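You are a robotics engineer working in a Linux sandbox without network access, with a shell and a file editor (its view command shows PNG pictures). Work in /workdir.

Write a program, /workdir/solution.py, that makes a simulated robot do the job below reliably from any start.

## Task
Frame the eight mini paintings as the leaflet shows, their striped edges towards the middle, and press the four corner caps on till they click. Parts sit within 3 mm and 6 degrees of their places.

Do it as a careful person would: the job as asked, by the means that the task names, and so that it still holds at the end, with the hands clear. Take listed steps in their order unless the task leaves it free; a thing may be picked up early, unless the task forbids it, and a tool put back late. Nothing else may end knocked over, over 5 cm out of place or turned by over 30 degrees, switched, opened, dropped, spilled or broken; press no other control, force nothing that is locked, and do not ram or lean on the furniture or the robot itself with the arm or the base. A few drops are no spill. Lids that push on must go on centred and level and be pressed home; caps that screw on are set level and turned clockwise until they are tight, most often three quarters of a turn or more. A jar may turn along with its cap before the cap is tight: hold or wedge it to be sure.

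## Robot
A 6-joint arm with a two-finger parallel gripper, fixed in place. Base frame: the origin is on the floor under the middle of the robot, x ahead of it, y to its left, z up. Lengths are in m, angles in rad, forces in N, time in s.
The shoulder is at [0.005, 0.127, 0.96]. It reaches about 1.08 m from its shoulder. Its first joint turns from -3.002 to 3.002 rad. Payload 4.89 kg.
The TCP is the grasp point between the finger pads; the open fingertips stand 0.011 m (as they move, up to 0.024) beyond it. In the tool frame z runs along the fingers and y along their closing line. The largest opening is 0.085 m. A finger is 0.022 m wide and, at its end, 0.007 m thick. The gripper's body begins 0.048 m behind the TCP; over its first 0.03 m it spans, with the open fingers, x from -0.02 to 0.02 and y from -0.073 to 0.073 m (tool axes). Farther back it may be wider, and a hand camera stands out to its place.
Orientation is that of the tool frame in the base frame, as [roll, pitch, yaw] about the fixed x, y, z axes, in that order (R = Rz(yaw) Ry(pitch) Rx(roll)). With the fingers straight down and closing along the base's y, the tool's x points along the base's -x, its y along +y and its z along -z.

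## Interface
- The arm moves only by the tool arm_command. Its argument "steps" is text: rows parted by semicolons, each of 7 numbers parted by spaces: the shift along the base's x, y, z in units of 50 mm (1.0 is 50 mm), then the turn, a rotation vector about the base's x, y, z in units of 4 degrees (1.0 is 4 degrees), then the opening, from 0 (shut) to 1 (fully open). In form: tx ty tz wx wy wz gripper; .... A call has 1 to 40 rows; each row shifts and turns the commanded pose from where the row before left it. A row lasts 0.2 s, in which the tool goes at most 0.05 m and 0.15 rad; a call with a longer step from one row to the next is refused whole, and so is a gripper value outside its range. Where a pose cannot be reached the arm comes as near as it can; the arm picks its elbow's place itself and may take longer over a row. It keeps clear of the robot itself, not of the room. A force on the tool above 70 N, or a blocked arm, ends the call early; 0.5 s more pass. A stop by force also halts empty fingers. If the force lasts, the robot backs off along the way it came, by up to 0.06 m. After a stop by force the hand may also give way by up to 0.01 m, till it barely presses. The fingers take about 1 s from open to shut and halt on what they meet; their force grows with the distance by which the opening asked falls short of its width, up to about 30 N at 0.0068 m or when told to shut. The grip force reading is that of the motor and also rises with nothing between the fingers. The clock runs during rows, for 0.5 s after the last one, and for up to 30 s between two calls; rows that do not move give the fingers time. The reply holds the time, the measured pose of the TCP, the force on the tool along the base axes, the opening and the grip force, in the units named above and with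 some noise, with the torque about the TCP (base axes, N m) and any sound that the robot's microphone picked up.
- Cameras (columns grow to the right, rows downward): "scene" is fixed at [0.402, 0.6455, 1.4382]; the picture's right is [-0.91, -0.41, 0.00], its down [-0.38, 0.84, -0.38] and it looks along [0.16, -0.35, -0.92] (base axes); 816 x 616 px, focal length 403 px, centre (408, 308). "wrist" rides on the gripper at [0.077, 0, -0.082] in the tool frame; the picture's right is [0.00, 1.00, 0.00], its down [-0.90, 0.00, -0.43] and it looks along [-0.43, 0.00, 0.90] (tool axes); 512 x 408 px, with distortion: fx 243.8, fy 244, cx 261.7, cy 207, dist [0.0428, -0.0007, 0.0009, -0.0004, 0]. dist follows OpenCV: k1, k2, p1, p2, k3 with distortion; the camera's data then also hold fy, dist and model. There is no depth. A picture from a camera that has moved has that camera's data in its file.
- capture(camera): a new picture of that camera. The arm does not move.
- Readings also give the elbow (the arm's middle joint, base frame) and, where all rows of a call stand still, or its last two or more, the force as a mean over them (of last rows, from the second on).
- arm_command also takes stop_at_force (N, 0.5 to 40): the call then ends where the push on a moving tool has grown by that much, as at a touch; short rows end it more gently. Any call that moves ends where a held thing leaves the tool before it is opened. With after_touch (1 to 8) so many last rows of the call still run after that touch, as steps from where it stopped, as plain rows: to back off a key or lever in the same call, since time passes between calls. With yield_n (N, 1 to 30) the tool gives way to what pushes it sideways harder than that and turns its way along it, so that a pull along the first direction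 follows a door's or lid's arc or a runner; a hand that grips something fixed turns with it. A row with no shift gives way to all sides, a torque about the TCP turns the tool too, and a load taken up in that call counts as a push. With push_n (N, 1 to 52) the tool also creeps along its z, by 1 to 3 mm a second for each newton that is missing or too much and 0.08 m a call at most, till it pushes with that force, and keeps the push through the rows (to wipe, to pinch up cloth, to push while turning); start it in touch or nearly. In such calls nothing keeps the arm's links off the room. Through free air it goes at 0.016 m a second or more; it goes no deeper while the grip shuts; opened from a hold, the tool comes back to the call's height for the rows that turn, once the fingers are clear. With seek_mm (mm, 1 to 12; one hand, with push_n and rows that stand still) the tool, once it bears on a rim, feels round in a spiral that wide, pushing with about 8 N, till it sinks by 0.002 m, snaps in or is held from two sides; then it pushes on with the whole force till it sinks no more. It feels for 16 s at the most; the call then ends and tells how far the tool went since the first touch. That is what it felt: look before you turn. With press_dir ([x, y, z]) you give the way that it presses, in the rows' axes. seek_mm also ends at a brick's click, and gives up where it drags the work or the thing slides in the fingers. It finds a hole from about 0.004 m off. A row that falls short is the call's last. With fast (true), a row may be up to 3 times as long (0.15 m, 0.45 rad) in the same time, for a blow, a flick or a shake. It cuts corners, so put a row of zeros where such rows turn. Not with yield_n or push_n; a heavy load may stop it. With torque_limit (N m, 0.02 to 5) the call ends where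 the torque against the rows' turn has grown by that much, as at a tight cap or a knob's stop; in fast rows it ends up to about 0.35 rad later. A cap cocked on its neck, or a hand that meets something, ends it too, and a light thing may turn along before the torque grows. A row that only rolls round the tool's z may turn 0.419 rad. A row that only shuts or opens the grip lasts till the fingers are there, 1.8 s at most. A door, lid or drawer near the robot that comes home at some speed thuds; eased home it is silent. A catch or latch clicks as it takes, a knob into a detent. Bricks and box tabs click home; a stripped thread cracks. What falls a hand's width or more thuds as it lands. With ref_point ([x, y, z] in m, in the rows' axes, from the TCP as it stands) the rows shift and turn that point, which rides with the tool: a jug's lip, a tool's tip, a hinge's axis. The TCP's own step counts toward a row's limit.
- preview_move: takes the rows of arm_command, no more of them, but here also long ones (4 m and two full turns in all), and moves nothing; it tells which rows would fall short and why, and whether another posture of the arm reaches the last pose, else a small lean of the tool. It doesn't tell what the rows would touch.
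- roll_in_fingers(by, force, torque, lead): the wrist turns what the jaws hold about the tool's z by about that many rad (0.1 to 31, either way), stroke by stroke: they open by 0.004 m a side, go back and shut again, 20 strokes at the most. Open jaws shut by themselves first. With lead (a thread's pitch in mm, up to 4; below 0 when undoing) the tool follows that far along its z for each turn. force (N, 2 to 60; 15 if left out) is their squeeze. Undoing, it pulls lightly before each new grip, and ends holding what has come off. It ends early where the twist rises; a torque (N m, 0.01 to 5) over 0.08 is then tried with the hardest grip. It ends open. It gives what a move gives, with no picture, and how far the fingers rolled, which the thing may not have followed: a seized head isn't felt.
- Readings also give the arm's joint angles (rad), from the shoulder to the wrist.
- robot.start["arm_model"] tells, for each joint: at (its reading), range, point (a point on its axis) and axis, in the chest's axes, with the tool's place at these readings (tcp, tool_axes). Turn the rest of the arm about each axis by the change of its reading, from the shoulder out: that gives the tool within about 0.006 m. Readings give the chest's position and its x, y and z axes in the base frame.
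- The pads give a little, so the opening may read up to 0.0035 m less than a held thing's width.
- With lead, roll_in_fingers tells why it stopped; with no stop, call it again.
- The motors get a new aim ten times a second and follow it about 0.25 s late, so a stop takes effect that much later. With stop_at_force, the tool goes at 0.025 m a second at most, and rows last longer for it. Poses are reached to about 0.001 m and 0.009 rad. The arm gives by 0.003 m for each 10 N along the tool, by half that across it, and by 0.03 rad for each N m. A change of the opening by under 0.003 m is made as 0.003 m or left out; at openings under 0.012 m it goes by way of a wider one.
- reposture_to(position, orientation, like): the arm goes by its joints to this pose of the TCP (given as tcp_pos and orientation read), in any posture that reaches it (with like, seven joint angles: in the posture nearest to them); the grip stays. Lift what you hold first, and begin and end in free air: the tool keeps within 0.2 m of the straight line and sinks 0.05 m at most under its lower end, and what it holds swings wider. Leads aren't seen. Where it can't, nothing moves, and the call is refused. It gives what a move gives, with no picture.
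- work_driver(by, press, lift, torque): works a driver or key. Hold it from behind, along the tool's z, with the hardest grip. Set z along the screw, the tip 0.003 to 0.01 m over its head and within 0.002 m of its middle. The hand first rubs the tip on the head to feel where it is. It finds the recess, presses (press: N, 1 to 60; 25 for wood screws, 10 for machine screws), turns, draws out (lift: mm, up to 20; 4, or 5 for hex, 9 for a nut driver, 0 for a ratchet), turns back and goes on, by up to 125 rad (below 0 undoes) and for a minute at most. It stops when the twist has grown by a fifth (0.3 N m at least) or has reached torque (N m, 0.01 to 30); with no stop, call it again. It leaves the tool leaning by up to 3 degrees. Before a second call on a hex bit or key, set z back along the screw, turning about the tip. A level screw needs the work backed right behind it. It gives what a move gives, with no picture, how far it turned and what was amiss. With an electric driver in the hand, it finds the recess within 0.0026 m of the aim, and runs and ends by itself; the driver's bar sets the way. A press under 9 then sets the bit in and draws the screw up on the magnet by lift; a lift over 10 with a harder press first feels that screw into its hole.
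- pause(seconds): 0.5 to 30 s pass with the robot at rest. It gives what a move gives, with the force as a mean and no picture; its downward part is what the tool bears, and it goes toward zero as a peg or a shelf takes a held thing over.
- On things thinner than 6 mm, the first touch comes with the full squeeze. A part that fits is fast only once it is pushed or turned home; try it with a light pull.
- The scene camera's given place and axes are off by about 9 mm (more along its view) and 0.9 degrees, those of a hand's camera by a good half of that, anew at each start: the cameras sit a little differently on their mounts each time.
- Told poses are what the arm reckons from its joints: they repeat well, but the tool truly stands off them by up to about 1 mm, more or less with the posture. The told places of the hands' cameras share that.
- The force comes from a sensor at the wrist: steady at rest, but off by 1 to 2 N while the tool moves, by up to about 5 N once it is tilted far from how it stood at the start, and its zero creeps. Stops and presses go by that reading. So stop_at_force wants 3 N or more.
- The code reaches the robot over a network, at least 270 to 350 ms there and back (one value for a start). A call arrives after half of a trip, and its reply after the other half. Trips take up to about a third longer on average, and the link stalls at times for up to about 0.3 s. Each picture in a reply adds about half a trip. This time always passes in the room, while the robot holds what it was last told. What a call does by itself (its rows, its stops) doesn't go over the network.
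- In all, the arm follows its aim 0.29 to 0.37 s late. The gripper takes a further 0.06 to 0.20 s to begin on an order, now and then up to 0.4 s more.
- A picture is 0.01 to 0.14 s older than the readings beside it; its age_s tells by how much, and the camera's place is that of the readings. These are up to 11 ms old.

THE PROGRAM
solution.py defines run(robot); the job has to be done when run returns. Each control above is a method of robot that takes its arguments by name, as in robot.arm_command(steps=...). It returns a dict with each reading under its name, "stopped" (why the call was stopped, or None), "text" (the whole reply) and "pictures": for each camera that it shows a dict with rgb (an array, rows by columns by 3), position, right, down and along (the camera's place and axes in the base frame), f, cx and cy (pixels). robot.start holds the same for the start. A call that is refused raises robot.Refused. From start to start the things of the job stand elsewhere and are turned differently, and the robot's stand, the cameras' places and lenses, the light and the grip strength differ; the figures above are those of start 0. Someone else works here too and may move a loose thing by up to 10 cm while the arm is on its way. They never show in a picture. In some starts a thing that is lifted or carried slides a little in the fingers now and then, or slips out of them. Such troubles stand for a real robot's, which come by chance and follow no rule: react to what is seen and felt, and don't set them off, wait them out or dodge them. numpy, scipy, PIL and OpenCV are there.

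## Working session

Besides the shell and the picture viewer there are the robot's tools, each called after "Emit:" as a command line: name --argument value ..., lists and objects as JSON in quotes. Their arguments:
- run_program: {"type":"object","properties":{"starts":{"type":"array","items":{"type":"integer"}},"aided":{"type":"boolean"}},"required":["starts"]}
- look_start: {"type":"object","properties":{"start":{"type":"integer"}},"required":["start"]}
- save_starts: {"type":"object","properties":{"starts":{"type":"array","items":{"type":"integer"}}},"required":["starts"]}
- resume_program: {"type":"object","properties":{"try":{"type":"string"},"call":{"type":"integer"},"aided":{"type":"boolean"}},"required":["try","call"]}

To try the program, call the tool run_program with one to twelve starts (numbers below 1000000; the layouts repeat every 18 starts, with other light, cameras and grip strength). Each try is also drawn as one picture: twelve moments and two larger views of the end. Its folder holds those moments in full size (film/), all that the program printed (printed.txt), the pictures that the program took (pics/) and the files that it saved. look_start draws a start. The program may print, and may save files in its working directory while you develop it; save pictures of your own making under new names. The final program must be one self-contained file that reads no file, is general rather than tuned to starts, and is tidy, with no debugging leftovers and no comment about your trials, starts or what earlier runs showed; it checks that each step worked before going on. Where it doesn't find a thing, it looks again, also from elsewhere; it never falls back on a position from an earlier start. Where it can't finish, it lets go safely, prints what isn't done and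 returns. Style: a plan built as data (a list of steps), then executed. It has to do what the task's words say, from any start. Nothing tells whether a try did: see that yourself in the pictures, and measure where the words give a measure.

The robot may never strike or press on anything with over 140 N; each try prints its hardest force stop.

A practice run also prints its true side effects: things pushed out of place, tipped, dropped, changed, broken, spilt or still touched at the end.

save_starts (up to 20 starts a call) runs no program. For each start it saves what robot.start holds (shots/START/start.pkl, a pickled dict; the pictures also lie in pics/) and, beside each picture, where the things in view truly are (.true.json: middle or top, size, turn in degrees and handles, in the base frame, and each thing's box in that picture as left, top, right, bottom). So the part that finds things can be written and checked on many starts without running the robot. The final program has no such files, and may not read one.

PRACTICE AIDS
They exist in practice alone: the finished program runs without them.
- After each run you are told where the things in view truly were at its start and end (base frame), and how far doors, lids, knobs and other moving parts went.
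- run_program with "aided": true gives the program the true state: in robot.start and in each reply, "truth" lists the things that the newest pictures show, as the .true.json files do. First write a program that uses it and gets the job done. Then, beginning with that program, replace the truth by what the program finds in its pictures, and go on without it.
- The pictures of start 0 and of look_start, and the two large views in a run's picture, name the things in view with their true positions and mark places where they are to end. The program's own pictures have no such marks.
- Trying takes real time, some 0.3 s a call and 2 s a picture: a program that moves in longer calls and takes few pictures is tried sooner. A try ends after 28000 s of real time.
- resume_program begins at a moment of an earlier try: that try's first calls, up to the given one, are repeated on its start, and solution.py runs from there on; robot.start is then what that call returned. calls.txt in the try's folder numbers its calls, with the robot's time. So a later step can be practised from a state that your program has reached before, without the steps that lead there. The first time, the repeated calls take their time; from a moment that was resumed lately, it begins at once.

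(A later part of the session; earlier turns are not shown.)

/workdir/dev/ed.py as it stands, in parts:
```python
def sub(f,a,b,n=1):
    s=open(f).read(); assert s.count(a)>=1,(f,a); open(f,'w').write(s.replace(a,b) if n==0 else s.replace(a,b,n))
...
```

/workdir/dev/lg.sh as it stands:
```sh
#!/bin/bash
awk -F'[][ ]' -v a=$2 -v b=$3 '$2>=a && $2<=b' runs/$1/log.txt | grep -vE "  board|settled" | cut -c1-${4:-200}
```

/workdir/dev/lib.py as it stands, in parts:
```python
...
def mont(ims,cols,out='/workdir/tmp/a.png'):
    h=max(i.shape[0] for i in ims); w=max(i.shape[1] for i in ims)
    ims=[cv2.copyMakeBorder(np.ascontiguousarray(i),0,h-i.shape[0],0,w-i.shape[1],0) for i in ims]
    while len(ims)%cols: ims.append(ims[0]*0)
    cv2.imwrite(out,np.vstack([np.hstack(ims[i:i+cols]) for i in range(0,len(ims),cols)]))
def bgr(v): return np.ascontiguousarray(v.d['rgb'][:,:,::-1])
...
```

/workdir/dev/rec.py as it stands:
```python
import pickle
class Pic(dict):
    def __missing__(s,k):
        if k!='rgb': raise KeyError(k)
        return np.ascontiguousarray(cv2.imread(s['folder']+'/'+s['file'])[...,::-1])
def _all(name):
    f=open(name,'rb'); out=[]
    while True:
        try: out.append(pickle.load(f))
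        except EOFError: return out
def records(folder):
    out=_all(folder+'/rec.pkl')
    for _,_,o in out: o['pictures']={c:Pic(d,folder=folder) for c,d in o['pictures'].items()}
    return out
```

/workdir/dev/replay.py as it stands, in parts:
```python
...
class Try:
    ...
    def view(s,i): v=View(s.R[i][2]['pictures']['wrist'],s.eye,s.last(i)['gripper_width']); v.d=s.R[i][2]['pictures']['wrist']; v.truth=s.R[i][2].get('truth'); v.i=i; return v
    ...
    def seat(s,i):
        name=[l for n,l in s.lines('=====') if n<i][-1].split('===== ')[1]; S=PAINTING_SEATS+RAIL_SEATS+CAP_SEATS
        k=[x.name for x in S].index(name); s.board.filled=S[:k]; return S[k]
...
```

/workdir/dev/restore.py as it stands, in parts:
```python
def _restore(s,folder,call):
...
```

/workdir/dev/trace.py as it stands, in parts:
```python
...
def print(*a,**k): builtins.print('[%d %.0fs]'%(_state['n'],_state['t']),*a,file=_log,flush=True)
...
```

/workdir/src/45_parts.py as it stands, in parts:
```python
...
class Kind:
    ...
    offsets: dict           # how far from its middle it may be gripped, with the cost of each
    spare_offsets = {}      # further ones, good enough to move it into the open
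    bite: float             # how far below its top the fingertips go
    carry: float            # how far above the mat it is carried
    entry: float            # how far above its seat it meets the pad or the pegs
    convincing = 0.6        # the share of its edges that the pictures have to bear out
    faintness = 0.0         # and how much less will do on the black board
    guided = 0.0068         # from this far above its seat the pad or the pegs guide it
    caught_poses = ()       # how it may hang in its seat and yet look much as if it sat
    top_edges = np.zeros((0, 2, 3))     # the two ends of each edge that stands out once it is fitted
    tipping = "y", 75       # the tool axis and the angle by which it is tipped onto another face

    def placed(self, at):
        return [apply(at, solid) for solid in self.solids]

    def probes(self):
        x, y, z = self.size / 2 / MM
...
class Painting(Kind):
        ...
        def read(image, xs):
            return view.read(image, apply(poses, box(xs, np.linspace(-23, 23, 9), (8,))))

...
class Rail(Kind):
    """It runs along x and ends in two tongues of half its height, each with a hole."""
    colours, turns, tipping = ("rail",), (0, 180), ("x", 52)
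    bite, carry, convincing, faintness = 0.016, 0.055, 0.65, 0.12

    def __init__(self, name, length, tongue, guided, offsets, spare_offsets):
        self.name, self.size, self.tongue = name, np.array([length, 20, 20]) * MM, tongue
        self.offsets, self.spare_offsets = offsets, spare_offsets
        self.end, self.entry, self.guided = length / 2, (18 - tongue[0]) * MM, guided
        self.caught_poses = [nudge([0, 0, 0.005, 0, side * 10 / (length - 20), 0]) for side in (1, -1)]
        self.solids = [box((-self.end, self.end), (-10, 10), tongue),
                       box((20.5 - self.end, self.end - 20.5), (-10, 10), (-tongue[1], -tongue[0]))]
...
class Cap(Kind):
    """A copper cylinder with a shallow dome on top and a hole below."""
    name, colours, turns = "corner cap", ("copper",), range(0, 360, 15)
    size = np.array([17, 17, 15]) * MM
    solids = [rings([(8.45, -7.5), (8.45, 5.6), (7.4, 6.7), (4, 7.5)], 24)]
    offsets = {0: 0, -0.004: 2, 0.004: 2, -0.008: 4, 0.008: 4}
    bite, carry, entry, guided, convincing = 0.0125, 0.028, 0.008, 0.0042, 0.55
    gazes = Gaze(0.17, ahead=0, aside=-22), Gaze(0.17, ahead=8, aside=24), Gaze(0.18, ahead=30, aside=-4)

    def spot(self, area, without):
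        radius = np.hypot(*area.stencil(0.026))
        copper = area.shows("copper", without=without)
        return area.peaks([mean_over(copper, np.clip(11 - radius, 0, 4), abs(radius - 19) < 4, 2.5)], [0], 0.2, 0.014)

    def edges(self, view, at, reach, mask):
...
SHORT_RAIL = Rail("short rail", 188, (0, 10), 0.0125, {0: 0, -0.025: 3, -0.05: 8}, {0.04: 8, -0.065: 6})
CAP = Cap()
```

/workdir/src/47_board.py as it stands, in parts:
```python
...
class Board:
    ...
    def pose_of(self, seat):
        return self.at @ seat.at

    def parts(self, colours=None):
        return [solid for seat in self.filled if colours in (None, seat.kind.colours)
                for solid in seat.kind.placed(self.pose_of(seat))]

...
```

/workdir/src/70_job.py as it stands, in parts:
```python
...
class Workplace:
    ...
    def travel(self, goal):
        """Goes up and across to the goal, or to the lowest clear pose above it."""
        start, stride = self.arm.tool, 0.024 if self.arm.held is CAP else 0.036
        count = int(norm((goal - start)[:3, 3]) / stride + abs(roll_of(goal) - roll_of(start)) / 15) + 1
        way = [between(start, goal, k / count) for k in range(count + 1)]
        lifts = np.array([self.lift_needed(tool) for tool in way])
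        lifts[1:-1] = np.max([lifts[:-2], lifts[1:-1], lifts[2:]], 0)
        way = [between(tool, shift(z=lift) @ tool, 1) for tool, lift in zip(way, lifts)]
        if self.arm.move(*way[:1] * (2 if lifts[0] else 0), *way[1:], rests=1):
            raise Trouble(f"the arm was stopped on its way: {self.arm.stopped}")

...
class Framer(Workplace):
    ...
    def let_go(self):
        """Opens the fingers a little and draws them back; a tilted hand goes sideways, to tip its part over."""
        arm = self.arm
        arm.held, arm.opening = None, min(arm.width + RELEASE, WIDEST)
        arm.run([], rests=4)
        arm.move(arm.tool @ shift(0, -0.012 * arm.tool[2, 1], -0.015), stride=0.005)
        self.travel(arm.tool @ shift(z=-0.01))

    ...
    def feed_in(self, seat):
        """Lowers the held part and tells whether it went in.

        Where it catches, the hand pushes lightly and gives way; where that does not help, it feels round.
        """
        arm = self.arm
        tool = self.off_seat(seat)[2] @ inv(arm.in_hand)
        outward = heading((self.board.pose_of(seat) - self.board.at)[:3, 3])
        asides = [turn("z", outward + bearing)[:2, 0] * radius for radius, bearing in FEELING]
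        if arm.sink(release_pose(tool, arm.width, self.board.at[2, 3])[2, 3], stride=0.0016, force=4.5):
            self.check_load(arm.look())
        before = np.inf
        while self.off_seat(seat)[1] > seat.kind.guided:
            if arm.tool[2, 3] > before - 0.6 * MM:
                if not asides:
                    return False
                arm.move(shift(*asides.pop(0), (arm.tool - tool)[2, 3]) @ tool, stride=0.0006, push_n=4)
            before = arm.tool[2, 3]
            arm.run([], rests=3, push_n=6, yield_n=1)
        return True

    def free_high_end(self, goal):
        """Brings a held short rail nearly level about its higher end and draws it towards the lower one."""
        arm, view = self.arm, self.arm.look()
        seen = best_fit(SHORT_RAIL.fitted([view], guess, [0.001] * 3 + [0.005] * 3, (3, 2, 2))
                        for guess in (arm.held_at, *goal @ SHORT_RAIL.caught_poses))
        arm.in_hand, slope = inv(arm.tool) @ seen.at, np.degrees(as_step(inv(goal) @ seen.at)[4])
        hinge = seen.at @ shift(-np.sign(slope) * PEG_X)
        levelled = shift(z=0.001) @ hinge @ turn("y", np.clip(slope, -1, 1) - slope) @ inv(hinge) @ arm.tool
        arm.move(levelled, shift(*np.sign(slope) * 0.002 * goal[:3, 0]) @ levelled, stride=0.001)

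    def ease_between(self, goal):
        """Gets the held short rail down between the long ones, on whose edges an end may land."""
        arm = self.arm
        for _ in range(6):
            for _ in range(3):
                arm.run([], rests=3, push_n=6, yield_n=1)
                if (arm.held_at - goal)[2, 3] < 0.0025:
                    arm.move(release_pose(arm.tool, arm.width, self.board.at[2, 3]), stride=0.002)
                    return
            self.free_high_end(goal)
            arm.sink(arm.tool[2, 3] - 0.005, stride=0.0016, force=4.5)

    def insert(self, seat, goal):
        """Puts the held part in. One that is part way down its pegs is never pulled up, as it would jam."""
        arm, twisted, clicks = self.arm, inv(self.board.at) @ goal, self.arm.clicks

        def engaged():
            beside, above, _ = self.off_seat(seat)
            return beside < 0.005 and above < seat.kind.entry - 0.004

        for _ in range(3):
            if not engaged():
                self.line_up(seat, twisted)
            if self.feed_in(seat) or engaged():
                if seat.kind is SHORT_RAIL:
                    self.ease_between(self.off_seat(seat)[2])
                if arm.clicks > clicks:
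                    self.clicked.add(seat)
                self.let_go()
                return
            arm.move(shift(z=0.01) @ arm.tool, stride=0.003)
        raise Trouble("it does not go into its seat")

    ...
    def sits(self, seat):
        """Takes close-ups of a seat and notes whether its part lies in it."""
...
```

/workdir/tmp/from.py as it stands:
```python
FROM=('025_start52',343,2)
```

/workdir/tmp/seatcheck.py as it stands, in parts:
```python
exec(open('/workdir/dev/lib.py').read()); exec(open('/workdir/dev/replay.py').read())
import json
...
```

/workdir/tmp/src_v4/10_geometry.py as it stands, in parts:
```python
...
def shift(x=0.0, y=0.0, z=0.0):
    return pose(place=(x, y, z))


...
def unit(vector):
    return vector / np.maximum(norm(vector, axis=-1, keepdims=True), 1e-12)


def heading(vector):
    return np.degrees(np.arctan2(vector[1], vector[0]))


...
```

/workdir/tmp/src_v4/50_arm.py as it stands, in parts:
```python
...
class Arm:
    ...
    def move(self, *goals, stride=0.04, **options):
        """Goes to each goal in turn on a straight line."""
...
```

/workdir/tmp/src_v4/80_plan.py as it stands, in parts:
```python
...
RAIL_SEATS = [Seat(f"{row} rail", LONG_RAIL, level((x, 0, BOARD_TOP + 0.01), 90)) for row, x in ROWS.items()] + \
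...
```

Emit:
resume_program --try "040_start84" --call 612

```text
start 84: the program ran to its end; ended at 1337 s after 62 calls; force stops 0; side effects: none; picture: runs/041_start84/film.png
truly, at the start (base frame, m): backing board middle [0.633, 0.178, 0.772], turned -91.0 degrees; mini painting middle [0.567, -0.065, 0.757], turned -1.0 degrees; mini painting middle [0.645, 0.573, 0.757], turned 46.0 degrees; mini painting middle [0.564, 0.449, 0.757], turned 152.0 degrees; mini painting middle [0.591, -0.162, 0.757], turned -68.0 degrees; mini painting middle [0.652, -0.067, 0.757], turned 89.0 degrees; mini painting middle [0.759, 0.512, 0.757], turned -88.0 degrees; mini painting middle [0.756, -0.183, 0.757], turned -3.0 degrees; mini painting middle [0.542, 0.588, 0.755], turned 31.0 degrees; long frame rail middle [0.776, 0.26, 0.759], turned -95.0 degrees; short frame rail middle [0.845, 0.49, 0.759], turned 101.0 degrees; long frame rail middle [0.822, 0.174, 0.759], turned -91.0 degrees; short frame rail middle [0.805, -0.121, 0.759], turned -91.0 degrees; corner cap middle [0.499, 0.528, 0.747], turned 16.0 degrees; corner cap middle [0.652, 0.364, 0.756], turned -151.0 degrees; corner cap middle [0.859, -0.136, 0.747], turned 60.0 degrees
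truly, at the end (base frame, m): backing board middle [0.632, 0.178, 0.772], turned -92.0 degrees; mini painting middle [0.666, 0.209, 0.775], turned -92.0 degrees; mini painting middle [0.664, 0.144, 0.775], turned -92.0 degrees; mini painting middle [0.662, 0.078, 0.775], turned -92.0 degrees; mini painting middle [0.602, 0.278, 0.775], turned -92.0 degrees; mini painting middle [0.6, 0.212, 0.775], turned -91.0 degrees; mini painting middle [0.598, 0.146, 0.775], turned -92.0 degrees; mini painting middle [0.596, 0.08, 0.775], turned -92.0 degrees; long frame rail middle [0.716, 0.175, 0.777], turned -92.0 degrees; short frame rail middle [0.637, 0.328, 0.777], turned -2.0 degrees; long frame rail middle [0.548, 0.181, 0.777], turned -92.0 degrees; short frame rail middle [0.627, 0.028, 0.777], turned -2.0 degrees; corner cap middle [0.596, 0.469, 0.757], turned -106.0 degrees; framing board middle [0.688, 0.177, 0.744], turned -91.0 degrees
cap (0.5883 0.4892 0.7570 yaw 150.0 tilt 90.0) [-1.   -0.03  0.  ]
pushed at 0.02 to [588.71 473.17 757.01]
cap (0.5889 0.4752 0.7571 yaw 150.0 tilt 90.0) [-1.   -0.04  0.  ]
pushed at 0.03 to [589.47 459.26 757.1 ]
cap (0.5909 0.4532 0.7570 yaw 150.0 tilt 90.0) [-1.   -0.09  0.  ]
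pushed at 0.045 to [589.47 469.09 756.99]
cap (0.5906 0.4706 0.7570 yaw 150.0 tilt 90.0) [-1.   -0.04  0.  ]
pushed at 0.06 to [591.32 454.6  756.96]
cap (0.5923 0.4514 0.7572 yaw 150.0 tilt 90.0) [-1.   -0.07  0.  ]
pushed at 0.09 to [591.19 467.31 757.19]
(0.5966 0.4693 0.7569 yaw 150.0 tilt 90.0)
```

```bash
cd /workdir && grep -E "=====|fed |False|FREE|survey" runs/040_start82/log.txt | cut -c1-170; grep -E "fed |sits.*False|FREE" runs/040_start85/log.txt | awk '$7>4 || /False|FREE/' | cut -c1-170
```

```text
[30 61s] survey
[50 94s] ===== blue painting
[66 127s]   fed True calls 1 [0.74 6.22]
[73 137s] ===== teal painting
[88 168s]   fed True calls 1 [0.59 1.39]
[95 181s] ===== green painting
[110 213s]   fed True calls 1 [0.49 4.67]
[117 226s] ===== yellow painting
[132 257s]   fed True calls 1 [ 0.71 -0.56]
[139 269s] ===== purple painting
[154 303s]   fed True calls 1 [0.53 0.31]
[161 316s] ===== pink painting
[179 350s]   fed True calls 1 [0.75 3.32]
[186 360s] ===== red painting
[204 399s]   fed True calls 1 [0.22 5.73]
[211 411s] ===== orange painting
[226 440s]   fed True calls 1 [1.07 4.74]
[233 450s] survey
[253 483s] ===== far rail
[270 519s]   fed True calls 1 [0.46 2.87]
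[277 534s] ===== near rail
[294 569s]   fed True calls 1 [0.25 3.37]
[301 584s] ===== left rail
[318 620s]   fed True calls 1 [0.42 1.66]
[327 637s] ===== right rail
[344 673s]   fed True calls 1 [0.49 7.64]
[349 681s]   FREE high end; slope was -3.4
[355 691s]   FREE high end; slope was -3.4
[361 700s]   FREE high end; slope was -3.4
[367 709s]   FREE high end; slope was -1.7
[373 718s]   FREE high end; slope was -2.0
[379 726s]   FREE high end; slope was -1.8
[387 741s]   sits right rail False [-0.08  0.7   5.33] mm [ 0.94  3.47 -0.37] deg share 0.83 True
[391 746s]   sits right rail False [0.29 0.27 5.56] mm [ 1.79  3.77 -0.24] deg share 0.79 True
[404 770s]   fed True calls 2 [ 1.29 11.47]
[409 779s]   FREE high end; slope was 3.5
[415 788s]   FREE high end; slope was 3.5
[421 798s]   FREE high end; slope was 3.5
[427 807s]   FREE high end; slope was 3.4
[433 816s]   FREE high end; slope was 3.4
[439 826s]   FREE high end; slope was 3.3
[447 841s]   sits right rail False [-0.16  1.34  5.4 ] mm [ 5.69  2.84 -0.21] deg share 0.81 True
[451 846s]   sits right rail False [0.15 0.9  5.3 ] mm [ 6.87  2.89 -0.17] deg share 0.85 True
[464 870s]   fed True calls 2 [ 1.98 11.64]
[469 879s]   FREE high end; slope was 3.0
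[475 888s]   FREE high end; slope was 2.7
[481 897s]   FREE high end; slope was 2.9
[487 906s]   FREE high end; slope was 3.0
[493 916s]   FREE high end; slope was 2.7
[499 925s]   FREE high end; slope was 2.5
[507 939s]   sits right rail False [-0.02  1.49  5.05] mm [ 6.16  2.77 -0.25] deg share 0.81 True
[511 944s]   sits right rail False [0.13 0.88 5.33] mm [ 6.99  2.92 -0.14] deg share 0.83 True
[523 968s]   fed True calls 1 [ 2.63 11.28]
[528 976s]   FREE high end; slope was 2.8
[534 985s]   FREE high end; slope was 2.8
[540 995s]   FREE high end; slope was 1.8
[546 1004s]   FREE high end; slope was 2.9
[552 1013s]   FREE high end; slope was 2.9
[558 1023s]   FREE high end; slope was 2.8
[566 1037s]   sits right rail False [-0.11  1.43  5.24] mm [ 6.15  2.74 -0.23] deg share 0.81 True
[570 1042s]   sits right rail False [0.02 0.96 5.07] mm [ 6.84  2.69 -0.19] deg share 0.80 True
[583 1066s]   fed True calls 2 [ 2.   10.49]
[593 1084s] survey
[613 1114s] ===== far left cap
[632 1150s]   fed True calls 2 [0.16 0.47]
[645 1173s] ===== far right cap
[666 1210s]   fed True calls 3 [0.59 0.01]
[678 1230s] ===== near left cap
[696 1264s]   fed True calls 2 [0.22 0.66]
[709 1287s] ===== near right cap
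[729 1321s]   fed True calls 3 [0.69 0.24]
[66 134s]   fed True calls 1 [0.47 6.16]
[88 182s]   fed True calls 1 [0.26 4.33]
[113 233s]   fed True calls 1 [0.22 4.25]
[136 283s]   fed True calls 1 [0.59 3.78]
[160 329s]   fed True calls 1 [0.66 5.19]
[185 376s]   fed True calls 1 [0.51 5.03]
[208 423s]   fed True calls 1 [0.33 5.82]
[233 475s]   fed True calls 2 [0.56 5.17]
[277 558s]   fed True calls 1 [0.42 3.9 ]
[305 615s]   fed True calls 1 [1.01 3.96]
[330 664s]   fed True calls 2 [0.75 9.99]
[335 672s]   FREE high end; slope was 0.9
[365 731s]   fed True calls 3 [ 0.73 10.17]
[370 738s]   FREE high end; slope was -0.7
[471 943s]   fed True calls 3 [0.76 0.87]
[508 1006s]   fed True calls 3 [0.13 0.6 ]
[539 1062s]   fed True calls 2 [0.69 0.86]
[621 1227s]   fed True calls 2 [0.2  0.66]
```

```bash
cd /workdir && dev/lg.sh 040_start82 327 425 | grep -v "  board " | cut -c1-200; dev/lg.sh 040_start82 571 593 | grep -v "  board " | cut -c1-200; cat > tmp/t.py <<'E'
exec(open('/workdir/dev/lib.py').read()); exec(open('/workdir/dev/replay.py').read())
T=Try('040_start82'); ims=[]
I=[i for i in range(338,412) if T.R[i][0]=='capture']; print(I)
for i in [342,348,366,378,385,387,389,393,408]:
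    if i in I: im=bgr(T.view(i)); cv2.putText(im,str(i),(2,14),0,.5,(0,255,0),1); ims.append(im)
mont(ims,3)
E
python3 tmp/t.py
```

```text
[327 637s]   sits left rail True [-0.71 -0.26 -0.5 ] mm [-0.55 -0.03 -0.06] deg share 0.74 True
[327 637s] ===== right rail
[327 637s]  examine short rail (0.6920 -0.2000 0.7587 yaw 84.0 tilt 0.0)
[333 647s]   measure short rail (0.6902 -0.1987 0.7583 yaw 82.8 tilt 0.0) share 0.92 
[333 647s]   move final True cost 0.8/0.9 lean 0 tcp [-0.    0.   18.02] slack 13 roll 68/-14 tooltilt 0/0 goal (0.4952 0.0408 0.7767 yaw -179.0 tilt 0.0) cpu 0.2
[338 661s]   picked; precheck 0.4 mm share 0.96 w 0.0199
[340 665s]   in hand [ 0.81 -0.54 -0.5 ] [-0.04  0.03 -0.1 ] share 0.79 prior 0.39 toolx [-1.   -0.08] 
[342 668s]   in hand [ 0.05  0.38 -0.11] [ 0.01  0.07 -0.08] share 0.83 prior 0.66 toolx [-1.   -0.02] 
[344 673s]   fed True calls 1 [0.49 7.64]
[345 675s]     {'push_n': 6, 'yield_n': 1} [0.4955, 0.041, 0.7988] F [0.3, -1.2, 4.1] T [0.26, 0.25, 0.06] w 0.0199 None  [0.06, -1.06, 3.82]
[346 677s]     {'push_n': 6, 'yield_n': 1} [0.4958, 0.0409, 0.7987] F [-1.4, 0.9, 6.8] T [0.29, 0.23, 0.07] w 0.0199 None  [-0.92, -0.03, 5.85]
[347 678s]     {'push_n': 6, 'yield_n': 1} [0.4957, 0.041, 0.7987] F [0.1, -1.2, 5.2] T [0.23, 0.03, 0.08] w 0.0199 None  [-0.39, -0.95, 5.84]
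[349 681s]   FREE high end; slope was -3.4
[350 683s]     {'stop_at_force': 4.5} [0.4954, 0.0409, 0.8013] F [-2.6, -1.5, 0.4] T [0.25, 0.35, 0.02] w 0.0199 stopped in row 3: the force on the tool ch  
[351 684s]     {'push_n': 6, 'yield_n': 1} [0.4955, 0.041, 0.8001] F [-0.5, -1.4, 3.2] T [0.27, 0.16, 0.02] w 0.0199 None  [-1.17, -1.3, 3.05]
[352 686s]     {'push_n': 6, 'yield_n': 1} [0.4954, 0.0411, 0.7984] F [-1.1, -0.7, 3.4] T [0.18, 0.19, 0.04] w 0.0199 None  [-0.79, -1.07, 3.48]
[353 688s]     {'push_n': 6, 'yield_n': 1} [0.4954, 0.0411, 0.7983] F [-0.7, -1.2, 3.3] T [0.23, 0.13, 0.06] w 0.0199 None  [-0.99, -0.98, 4.71]
[355 691s]     {} [0.4955, 0.0409, 0.8017] F [-6.0, 0.2, 1.4] T [0.25, -0.12, 0.15] w 0.0199 None  
[355 691s]   FREE high end; slope was -3.4
[356 692s]     {'stop_at_force': 4.5} [0.4956, 0.041, 0.8017] F [-5.1, -1.5, 1.3] T [0.27, -0.11, 0.03] w 0.0199 stopped in row 3: the force on the tool ch  
[357 694s]     {'push_n': 6, 'yield_n': 1} [0.4955, 0.0408, 0.8006] F [-0.6, -1.0, 2.5] T [0.24, 0.08, 0.04] w 0.0199 None  [-1.64, -1.04, 3.27]
[358 695s]     {'push_n': 6, 'yield_n': 1} [0.4956, 0.0408, 0.7989] F [-0.5, -1.1, 3.6] T [0.25, 0.21, 0.03] w 0.0199 None  [-0.43, -1.1, 3.69]
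[359 697s]     {'push_n': 6, 'yield_n': 1} [0.4952, 0.0407, 0.7982] F [-1.2, -1.0, 4.9] T [0.25, 0.14, 0.02] w 0.0199 None  [-0.82, -1.29, 4.48]
[361 700s]     {} [0.4956, 0.0408, 0.8013] F [-5.8, -1.6, 0.9] T [0.21, -0.05, 0.08] w 0.0199 None  
[361 700s]   FREE high end; slope was -3.4
[362 701s]     {'stop_at_force': 4.5} [0.4957, 0.0408, 0.8013] F [-0.1, -1.3, 0.3] T [0.23, 0.06, 0.05] w 0.0199 stopped in row 3: the force on the tool ch  
[363 703s]     {'push_n': 6, 'yield_n': 1} [0.4958, 0.0408, 0.8008] F [-0.4, -1.0, 4.4] T [0.24, 0.22, 0.05] w 0.0199 None  [-2.31, -1.19, 4.32]
[364 705s]     {'push_n': 6, 'yield_n': 1} [0.4959, 0.0409, 0.8004] F [-0.3, -0.9, 4.4] T [0.24, 0.25, 0.08] w 0.0199 None  [-0.47, -0.99, 4.4]
[365 706s]     {'push_n': 6, 'yield_n': 1} [0.4958, 0.041, 0.7995] F [-0.2, -0.9, 4.3] T [0.23, 0.27, 0.05] w 0.0199 None  [-0.52, -1.0, 4.49]
[367 709s]   FREE high end; slope was -1.7
[368 710s]     {'stop_at_force': 4.5} [0.4956, 0.041, 0.7999] F [-4.0, -1.8, 0.5] T [0.2, -0.14, 0.05] w 0.0199 stopped in row 3: the force on the tool ch  
[369 712s]     {'push_n': 6, 'yield_n': 1} [0.4957, 0.0411, 0.7989] F [-0.1, -0.7, 1.8] T [0.15, 0.13, 0.02] w 0.0199 None  [-1.64, -0.74, 2.85]
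[370 714s]     {'push_n': 6, 'yield_n': 1} [0.4955, 0.0409, 0.7976] F [-2.5, 1.1, 6.1] T [0.23, 0.2, 0.04] w 0.0199 None  [-1.1, -0.1, 4.4]
[371 715s]     {'push_n': 6, 'yield_n': 1} [0.4955, 0.0409, 0.7976] F [-0.6, -1.0, 6.0] T [0.21, 0.17, 0.05] w 0.0199 None  [-1.23, -1.21, 5.49]
[373 718s]     {} [0.4954, 0.0413, 0.7978] F [-5.4, -3.8, 1.3] T [0.2, 0.13, 0.13] w 0.0199 None  
[373 718s]   FREE high end; slope was -2.0
[374 719s]     {'stop_at_force': 4.5} [0.4955, 0.0411, 0.7977] F [-3.5, -1.5, 2.5] T [0.23, 0.24, 0.02] w 0.0199 stopped in row 3: the force on the tool ch  
[375 721s]     {'push_n': 6, 'yield_n': 1} [0.4954, 0.0411, 0.7974] F [-0.4, -1.6, 6.2] T [0.26, 0.25, 0.05] w 0.0199 None  [-1.39, -1.48, 4.52]
[376 722s]     {'push_n': 6, 'yield_n': 1} [0.4954, 0.0411, 0.7974] F [-0.5, -1.4, 5.7] T [0.25, 0.23, 0.04] w 0.0199 None  [-0.37, -1.49, 5.84]
[377 724s]     {'push_n': 6, 'yield_n': 1} [0.4954, 0.0411, 0.7974] F [-0.5, -1.6, 6.1] T [0.29, 0.28, 0.04] w 0.0199 None  [-0.4, -1.46, 5.57]
[379 726s]     {} [0.4957, 0.041, 0.7977] F [-6.9, -1.7, 1.9] T [0.17, 0.14, 0.19] w 0.0199 None  
[379 726s]   FREE high end; slope was -1.8
[380 728s]     {'stop_at_force': 4.5} [0.4958, 0.041, 0.7973] F [-3.7, -1.4, 2.4] T [0.2, 0.25, 0.04] w 0.0199 stopped in row 4: the force on the tool ch  
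[380 728s]   let go at [   3.47 -149.91   34.87]
[387 741s]   sits right rail False [-0.08  0.7   5.33] mm [ 0.94  3.47 -0.37] deg share 0.83 True
[391 746s]   sits right rail False [0.29 0.27 5.56] mm [ 1.79  3.77 -0.24] deg share 0.79 True
[391 746s]  examine short rail (0.4943 0.0404 0.7767 yaw 0.9 tilt 0.0)
[397 753s]   measure short rail (0.4976 0.0406 0.7820 yaw 1.1 tilt 3.6) share 0.75 
[397 753s]   move final True cost 1.1/1.3 lean 0 tcp [ 0.    0.   18.02] slack 13 roll -14/-14 tooltilt 4/0 goal (0.4975 0.0402 0.7767 yaw 1.4 tilt 0.0) cpu 0.2
[402 769s]   picked; precheck 0.4 mm share 0.87 w 0.0199
[403 770s]     {'stop_at_force': 4.5} [0.4995, 0.0413, 0.8004] F [0.2, -1.5, 0.0] T [0.19, -0.05, 0.02] w 0.0199 stopped in row 2: the force on the tool ch  
[404 770s]   in hand [-0.06 -0.26 -0.29] [-0.02  0.17 -0.14] share 0.87 prior 0.71 toolx [-1.   -0.02] 
[404 770s]   fed True calls 2 [ 1.29 11.47]
[405 772s]     {'push_n': 6, 'yield_n': 1} [0.4996, 0.0413, 0.8003] F [-0.3, -1.0, 3.4] T [0.17, -0.12, 0.03] w 0.0199 None  [-0.38, -1.77, 5.48]
[406 774s]     {'push_n': 6, 'yield_n': 1} [0.4995, 0.0412, 0.8003] F [1.8, -1.1, 4.5] T [0.21, -0.2, 0.18] w 0.0199 None  [0.64, -0.87, 5.13]
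[407 776s]     {'push_n': 6, 'yield_n': 1} [0.4997, 0.0412, 0.8003] F [-1.2, -0.6, 4.6] T [0.13, -0.16, -0.01] w 0.0199 None  [-0.22, -1.36, 5.97]
[409 779s]   FREE high end; slope was 3.5
[410 780s]     {'stop_at_force': 4.5} [0.4991, 0.0412, 0.8025] F [-0.8, -1.7, 0.0] T [0.26, -0.04, -0.01] w 0.0199 stopped in row 3: the force on the tool ch  
[411 782s]     {'push_n': 6, 'yield_n': 1} [0.4991, 0.0413, 0.8016] F [-0.4, -1.3, 2.6] T [0.23, 0.17, 0.0] w 0.0199 None  [-2.07, -1.51, 3.39]
[412 784s]     {'push_n': 6, 'yield_n': 1} [0.4991, 0.0411, 0.8] F [-1.7, -1.2, 7.5] T [0.28, 0.28, 0.0] w 0.0199 None  [-0.48, -1.48, 3.94]
[413 786s]     {'push_n': 6, 'yield_n': 1} [0.4991, 0.041, 0.8] F [-2.0, -1.3, 7.2] T [0.26, 0.01, 0.0] w 0.0199 None  [-0.85, -1.47, 5.6]
[415 788s]   FREE high end; slope was 3.5
[416 790s]     {'stop_at_force': 4.5} [0.4991, 0.0409, 0.802] F [-5.6, -1.9, 0.5] T [0.28, -0.09, -0.02] w 0.0199 stopped in row 2: the force on the tool ch  
[417 791s]     {'push_n': 6, 'yield_n': 1} [0.4989, 0.041, 0.8004] F [-1.4, -1.2, 2.5] T [0.22, 0.22, -0.02] w 0.0199 None  [-1.56, -1.21, 3.23]
[418 793s]     {'push_n': 6, 'yield_n': 1} [0.4989, 0.041, 0.7999] F [-1.5, -2.5, 8.1] T [0.13, 0.21, -0.02] w 0.0199 None  [-1.35, -1.64, 4.34]
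[419 795s]     {'push_n': 6, 'yield_n': 1} [0.4989, 0.041, 0.7999] F [0.1, -3.1, 4.5] T [0.16, -0.19, 0.0] w 0.0199 None  [0.15, -1.27, 5.82]
[421 798s]   FREE high end; slope was 3.5
[422 799s]     {'stop_at_force': 4.5} [0.4985, 0.0411, 0.8017] F [-0.6, -1.1, 0.0] T [0.21, -0.06, -0.02] w 0.0199 stopped in row 3: the force on the tool ch  
[423 801s]     {'push_n': 6, 'yield_n': 1} [0.4985, 0.0409, 0.8004] F [-1.3, -0.9, 3.7] T [0.23, 0.2, -0.03] w 0.0199 None  [-2.07, -1.12, 3.84]
[424 802s]     {'push_n': 6, 'yield_n': 1} [0.4984, 0.0408, 0.7997] F [-0.8, -0.8, 4.1] T [0.17, -0.26, -0.01] w 0.0199 None  [-1.0, -0.92, 5.09]
[425 804s]     {'push_n': 6, 'yield_n': 1} [0.4984, 0.0407, 0.7996] F [-1.0, -0.9, 4.1] T [0.17, -0.3, 0.0] w 0.0199 None  [-1.06, -0.89, 5.72]
[576 1049s]   measure short rail (0.5009 0.0418 0.7820 yaw 1.9 tilt 7.3) share 0.78 
[576 1049s]   move final True cost 1.4/1.5 lean 0 tcp [-0.    0.   18.02] slack 13 roll -18/-14 tooltilt 7/0 goal (0.5008 0.0410 0.7767 yaw 1.9 tilt 0.0) cpu 0.2
[581 1064s]   picked; precheck 0.2 mm share 0.83 w 0.0199
[582 1066s]     {'stop_at_force': 4.5} [0.5019, 0.0397, 0.8005] F [-0.5, -0.6, 0.4] T [0.18, -0.14, 0.03] w 0.0199 stopped in row 2: the force on the tool ch  
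[583 1066s]   in hand [-0.08 -0.17 -0.15] [-0.    0.01 -0.16] share 0.83 prior 0.70 toolx [-1.   -0.03] 
[583 1066s]   fed True calls 2 [ 2.   10.49]
[584 1068s]     {'push_n': 6, 'yield_n': 1} [0.5021, 0.0401, 0.7982] F [0.4, -3.1, 3.1] T [0.24, -0.34, 0.05] w 0.0199 None  [-0.61, -1.65, 2.34]
[585 1070s]     {'push_n': 6, 'yield_n': 1} [0.5018, 0.04, 0.7964] F [0.7, -1.6, 3.3] T [0.25, -0.13, 0.05] w 0.0199 None  [0.07, -2.32, 3.53]
[586 1071s]   let go at [   0.23 -149.04   28.79]
[593 1084s]   sits right rail True [-0.21  0.16 -0.2 ] mm [-0.93 -0.15  0.12] deg share 0.72 True
[593 1084s] survey
[340, 342, 348, 354, 360, 366, 372, 378, 385, 387, 389, 391, 393, 395, 397, 400, 404, 408]
```

View /workdir/tmp/a.png

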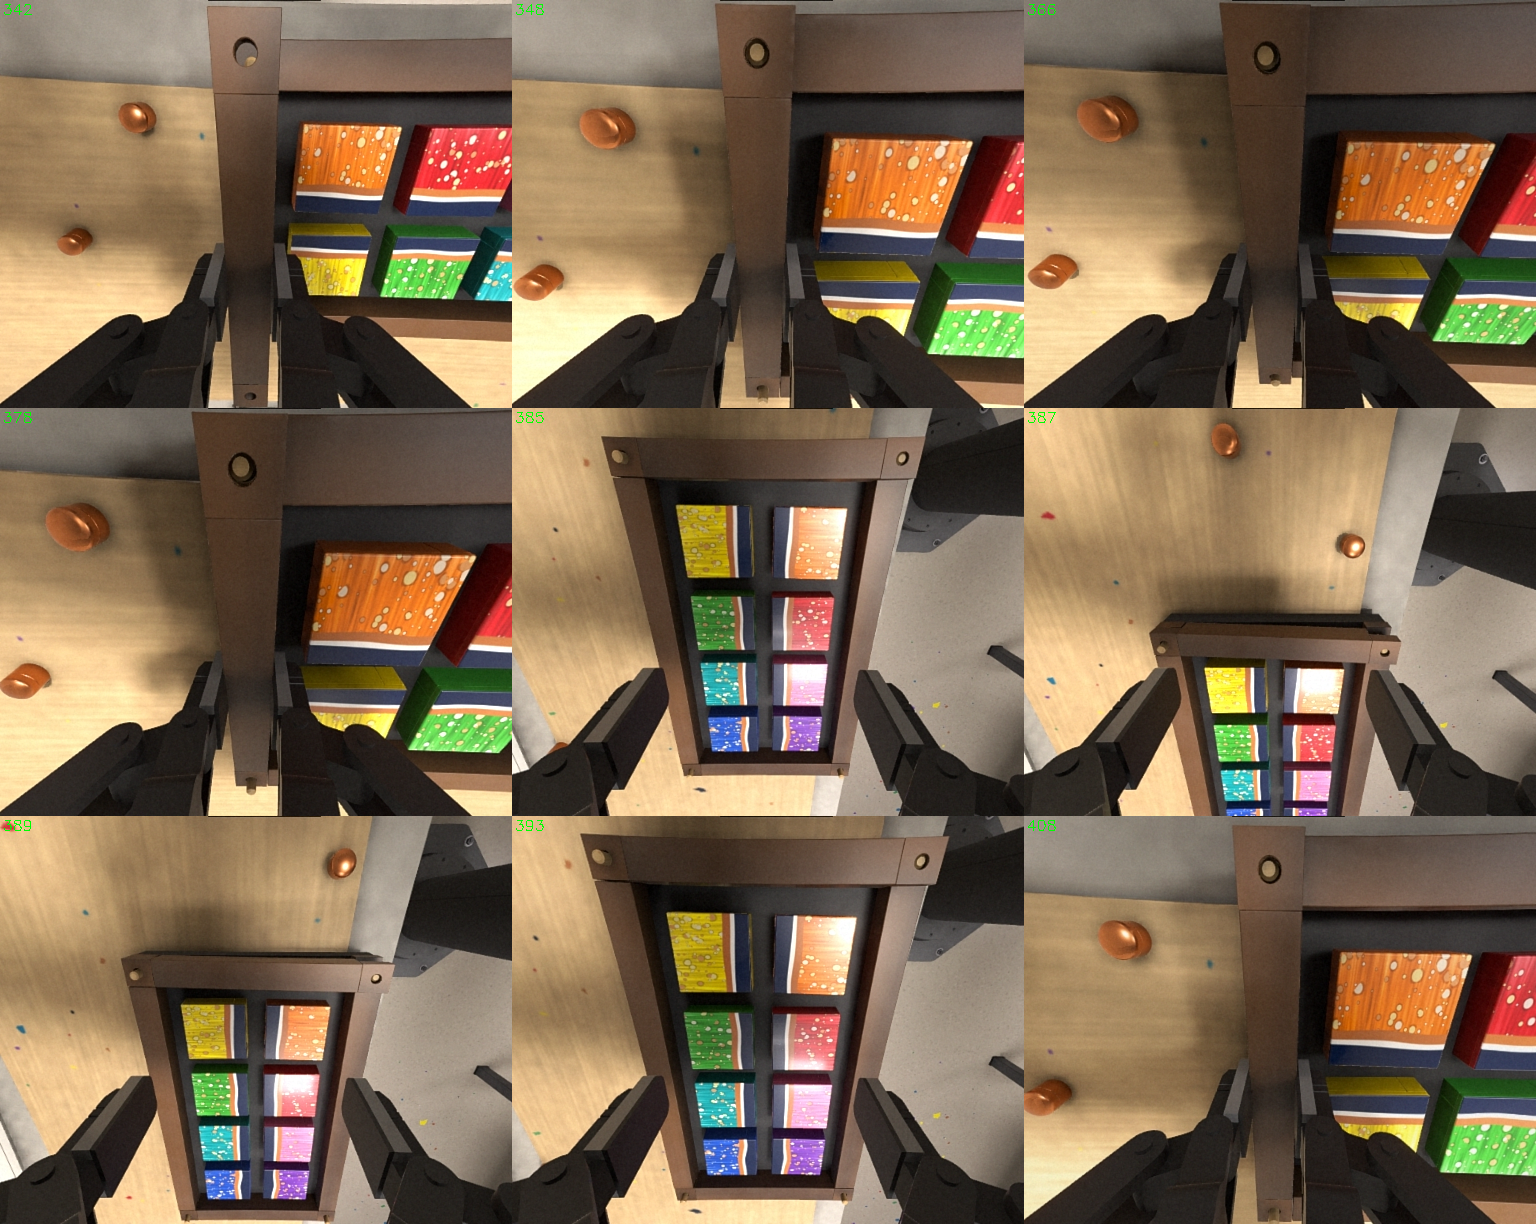

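```bash
cd /workdir && cat > tmp/e.py <<'E'
exec(open('/workdir/dev/ed.py').read())
f='src/70_job.py'
sub(f,'''        """Brings a held short rail nearly level about its higher end and draws it towards the lower one."""''',
'''        """Brings a held short rail nearly level about its higher end, then draws that end off the long rail."""''')
sub(f,'''        arm.move(levelled, shift(*np.sign(slope) * 0.002 * goal[:3, 0]) @ levelled, stride=0.001)
''','''        clear = 0.0017 * np.sign(slope) * goal[:3, 0] + 0.0012 * self.board.outward(goal)
        arm.move(levelled, shift(*clear) @ levelled, stride=0.001)
''')
sub(f,'on whose edges an end may land','on whose edges or shoulders an end may land')
sub(f,'''        outward = heading((self.board.pose_of(seat) - self.board.at)[:3, 3])
''','''        outward = heading(self.board.outward(self.board.pose_of(seat)))
''')
sub(f,'''        arm, twisted, clicks = self.arm, inv(self.board.at) @ goal, self.arm.clicks
''','''        arm, clicks = self.arm, self.arm.clicks
        twisted = inv(self.board.at) @ shift(*seat.kind.play * self.board.outward(goal)) @ goal
''')
sub(f,'''        start, stride = self.arm.tool, 0.024 if self.arm.held is CAP else 0.036
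''','''        start, stride = self.arm.tool, 0.036
        if self.arm.held is CAP:    # slowest towards the table's front edge, over which it could roll
            stride = 0.024 + 0.013 * min(unit((goal - start)[:3, 3])[0], 0)
''')
sub('src/47_board.py','''    def parts(self, colours=None):''','''    def outward(self, at):
        return unit((at - self.at)[:3, 3] * [1, 1, 0])

    def parts(self, colours=None):''')
f='src/45_parts.py'
sub(f,'''    caught_poses = () ''','''    play = 0.0              # how far outward it is aimed, to leave room where parts meet
    caught_poses = () ''')
sub(f,'bite, carry, convincing, faintness = 0.016, 0.055, 0.65, 0.12','bite, carry, play, convincing, faintness = 0.016, 0.055, 0.0004, 0.65, 0.12')
sub(f,'0.0125, 0.028, 0.008','0.0125, 0.024, 0.008')
E
python3 tmp/e.py; cat > dev/cure.py <<'E'

def _feel(s):
    _restore(s,*FROM[:2]); seat=RAIL_SEATS[FROM[2]]; arm=s.arm
    goal=s.board.pose_of(seat); arm.held=SHORT_RAIL; arm.opening=0
    arm.in_hand=inv(arm.tool)@shift(z=0.005)@goal
    s.ease_between(goal); s.let_go(); s.sits(seat)
def build_plan(): return [('d',_feel,())]
E
echo "FROM=('040_start82',347,3)" > tmp/from.py; dev/build.sh dev/trace.py dev/restore.py tmp/from.py dev/cure.py
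```

```text
unused ['n', 'extra']
```

Emit:
resume_program --try "040_start82" --call 347

```text
start 82: the program ran to its end; ended at 713 s after 18 calls; force stops 0; side effects: none; picture: runs/042_start82/film.png
truly, at the start (base frame, m): backing board middle [0.492, 0.191, 0.772], turned 91.0 degrees; mini painting middle [0.592, -0.082, 0.757], turned -144.0 degrees; mini painting middle [0.528, 0.556, 0.757], turned -133.0 degrees; mini painting middle [0.631, 0.433, 0.757], turned 38.0 degrees; mini painting middle [0.572, -0.206, 0.757], turned 179.0 degrees; mini painting middle [0.766, -0.13, 0.754], turned 2.0 degrees; mini painting middle [0.441, 0.553, 0.757], turned -136.0 degrees; mini painting middle [0.435, -0.173, 0.757], turned 119.0 degrees; mini painting middle [0.447, 0.424, 0.757], turned -48.0 degrees; long frame rail middle [0.667, 0.165, 0.759], turned -90.0 degrees; short frame rail middle [0.693, 0.525, 0.759], turned 88.0 degrees; long frame rail middle [0.719, 0.165, 0.759], turned -90.0 degrees; short frame rail middle [0.69, -0.198, 0.759], turned -97.0 degrees; corner cap middle [0.744, 0.353, 0.756], turned -105.0 degrees; corner cap middle [0.624, 0.541, 0.756], turned -86.0 degrees; corner cap middle [0.438, -0.031, 0.756], turned 168.0 degrees
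truly, at the end (base frame, m): backing board middle [0.492, 0.191, 0.772], turned 91.0 degrees; mini painting middle [0.524, 0.291, 0.775], turned -89.0 degrees; mini painting middle [0.525, 0.224, 0.775], turned -89.0 degrees; mini painting middle [0.526, 0.159, 0.775], turned -89.0 degrees; mini painting middle [0.528, 0.093, 0.775], turned -90.0 degrees; mini painting middle [0.457, 0.289, 0.775], turned -90.0 degrees; mini painting middle [0.459, 0.223, 0.775], turned -89.0 degrees; mini painting middle [0.461, 0.158, 0.775], turned -89.0 degrees; mini painting middle [0.461, 0.092, 0.775], turned -90.0 degrees; long frame rail middle [0.577, 0.192, 0.777], turned -89.0 degrees; short frame rail middle [0.489, 0.34, 0.777], turned 1.0 degrees; long frame rail middle [0.408, 0.189, 0.777], turned -89.0 degrees; short frame rail middle [0.495, 0.041, 0.777], turned 1.0 degrees; corner cap middle [0.744, 0.353, 0.756], turned -105.0 degrees; corner cap middle [0.624, 0.541, 0.756], turned -86.0 degrees; corner cap middle [0.438, -0.031, 0.756], turned 168.0 degrees
```

```bash
cd /workdir && cut -c1-190 $(ls -d runs/* | tail -1)/log.txt
```

```text
[2 681s]     {'push_n': 6, 'yield_n': 1} [0.4957, 0.0409, 0.7988] F [-1.6, -1.0, 6.1] T [0.23, -0.14, 0.2] w 0.0199 None  [-0.87, -1.06, 5.84]
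[3 682s]     {'push_n': 6, 'yield_n': 1} [0.4957, 0.041, 0.7988] F [-1.1, -0.9, 8.2] T [0.25, 0.3, 0.15] w 0.0199 None  [-0.93, -1.04, 5.93]
[4 684s]     {'push_n': 6, 'yield_n': 1} [0.4956, 0.041, 0.7987] F [-1.0, -1.1, 6.5] T [0.29, 0.24, 0.03] w 0.0199 None  [-0.77, -0.92, 5.79]
[6 687s]     {} [0.4954, 0.0405, 0.8011] F [-6.3, 1.7, 1.2] T [0.2, -0.07, 0.24] w 0.0199 None  
[6 687s]   FREE high end; slope was 3.4
[8 690s]     {'push_n': 6, 'yield_n': 1} [0.4957, 0.0408, 0.7941] F [-0.6, -1.1, 1.4] T [0.22, -0.13, 0.04] w 0.0199 None  [-1.56, -1.05, 1.44]
[9 692s]   let go at [   1.15 -150.11   32.61]
[16 705s]   board [ 0.51 -0.28  0.  ] mm [0.   0.   0.18] deg share 1.16 2
[16 705s]   sits right rail True [0.35 0.06 0.08] mm [ 0.49  0.31 -0.23] deg share 0.77 True
[16 705s] The paintings are framed and all four caps have clicked.
[18 713s] cpu 1.063892745
```

```bash
cd /workdir && cat dev/build.sh && dev/build.sh && awk 'length>120' solution.py | wc -l && grep -n "print(" solution.py && wc -l solution.py && ls runs | tail -20
```

```text
#!/bin/bash
cd /workdir; cat src/*.py "$@" > solution.py; python3 -m py_compile solution.py
python3 dev/names.py
0
1713:                print(f"Trying the {seat.name} again: {trouble}.")
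1794:            print(f"Stopped: {reason}. Not done: {'; '.join(words for words, _, _ in plan[done:])}.")
1797:        print("The paintings are framed and all four caps have clicked.")
1798 solution.py
032_start72
033_start72
034_start72
035_start55
036_start63
037_start52
038_start76
038_start77
038_start78
038_start79
038_start80
038_start81
040_start76
040_start81
040_start82
040_start83
040_start84
040_start85
041_start84
042_start82
```

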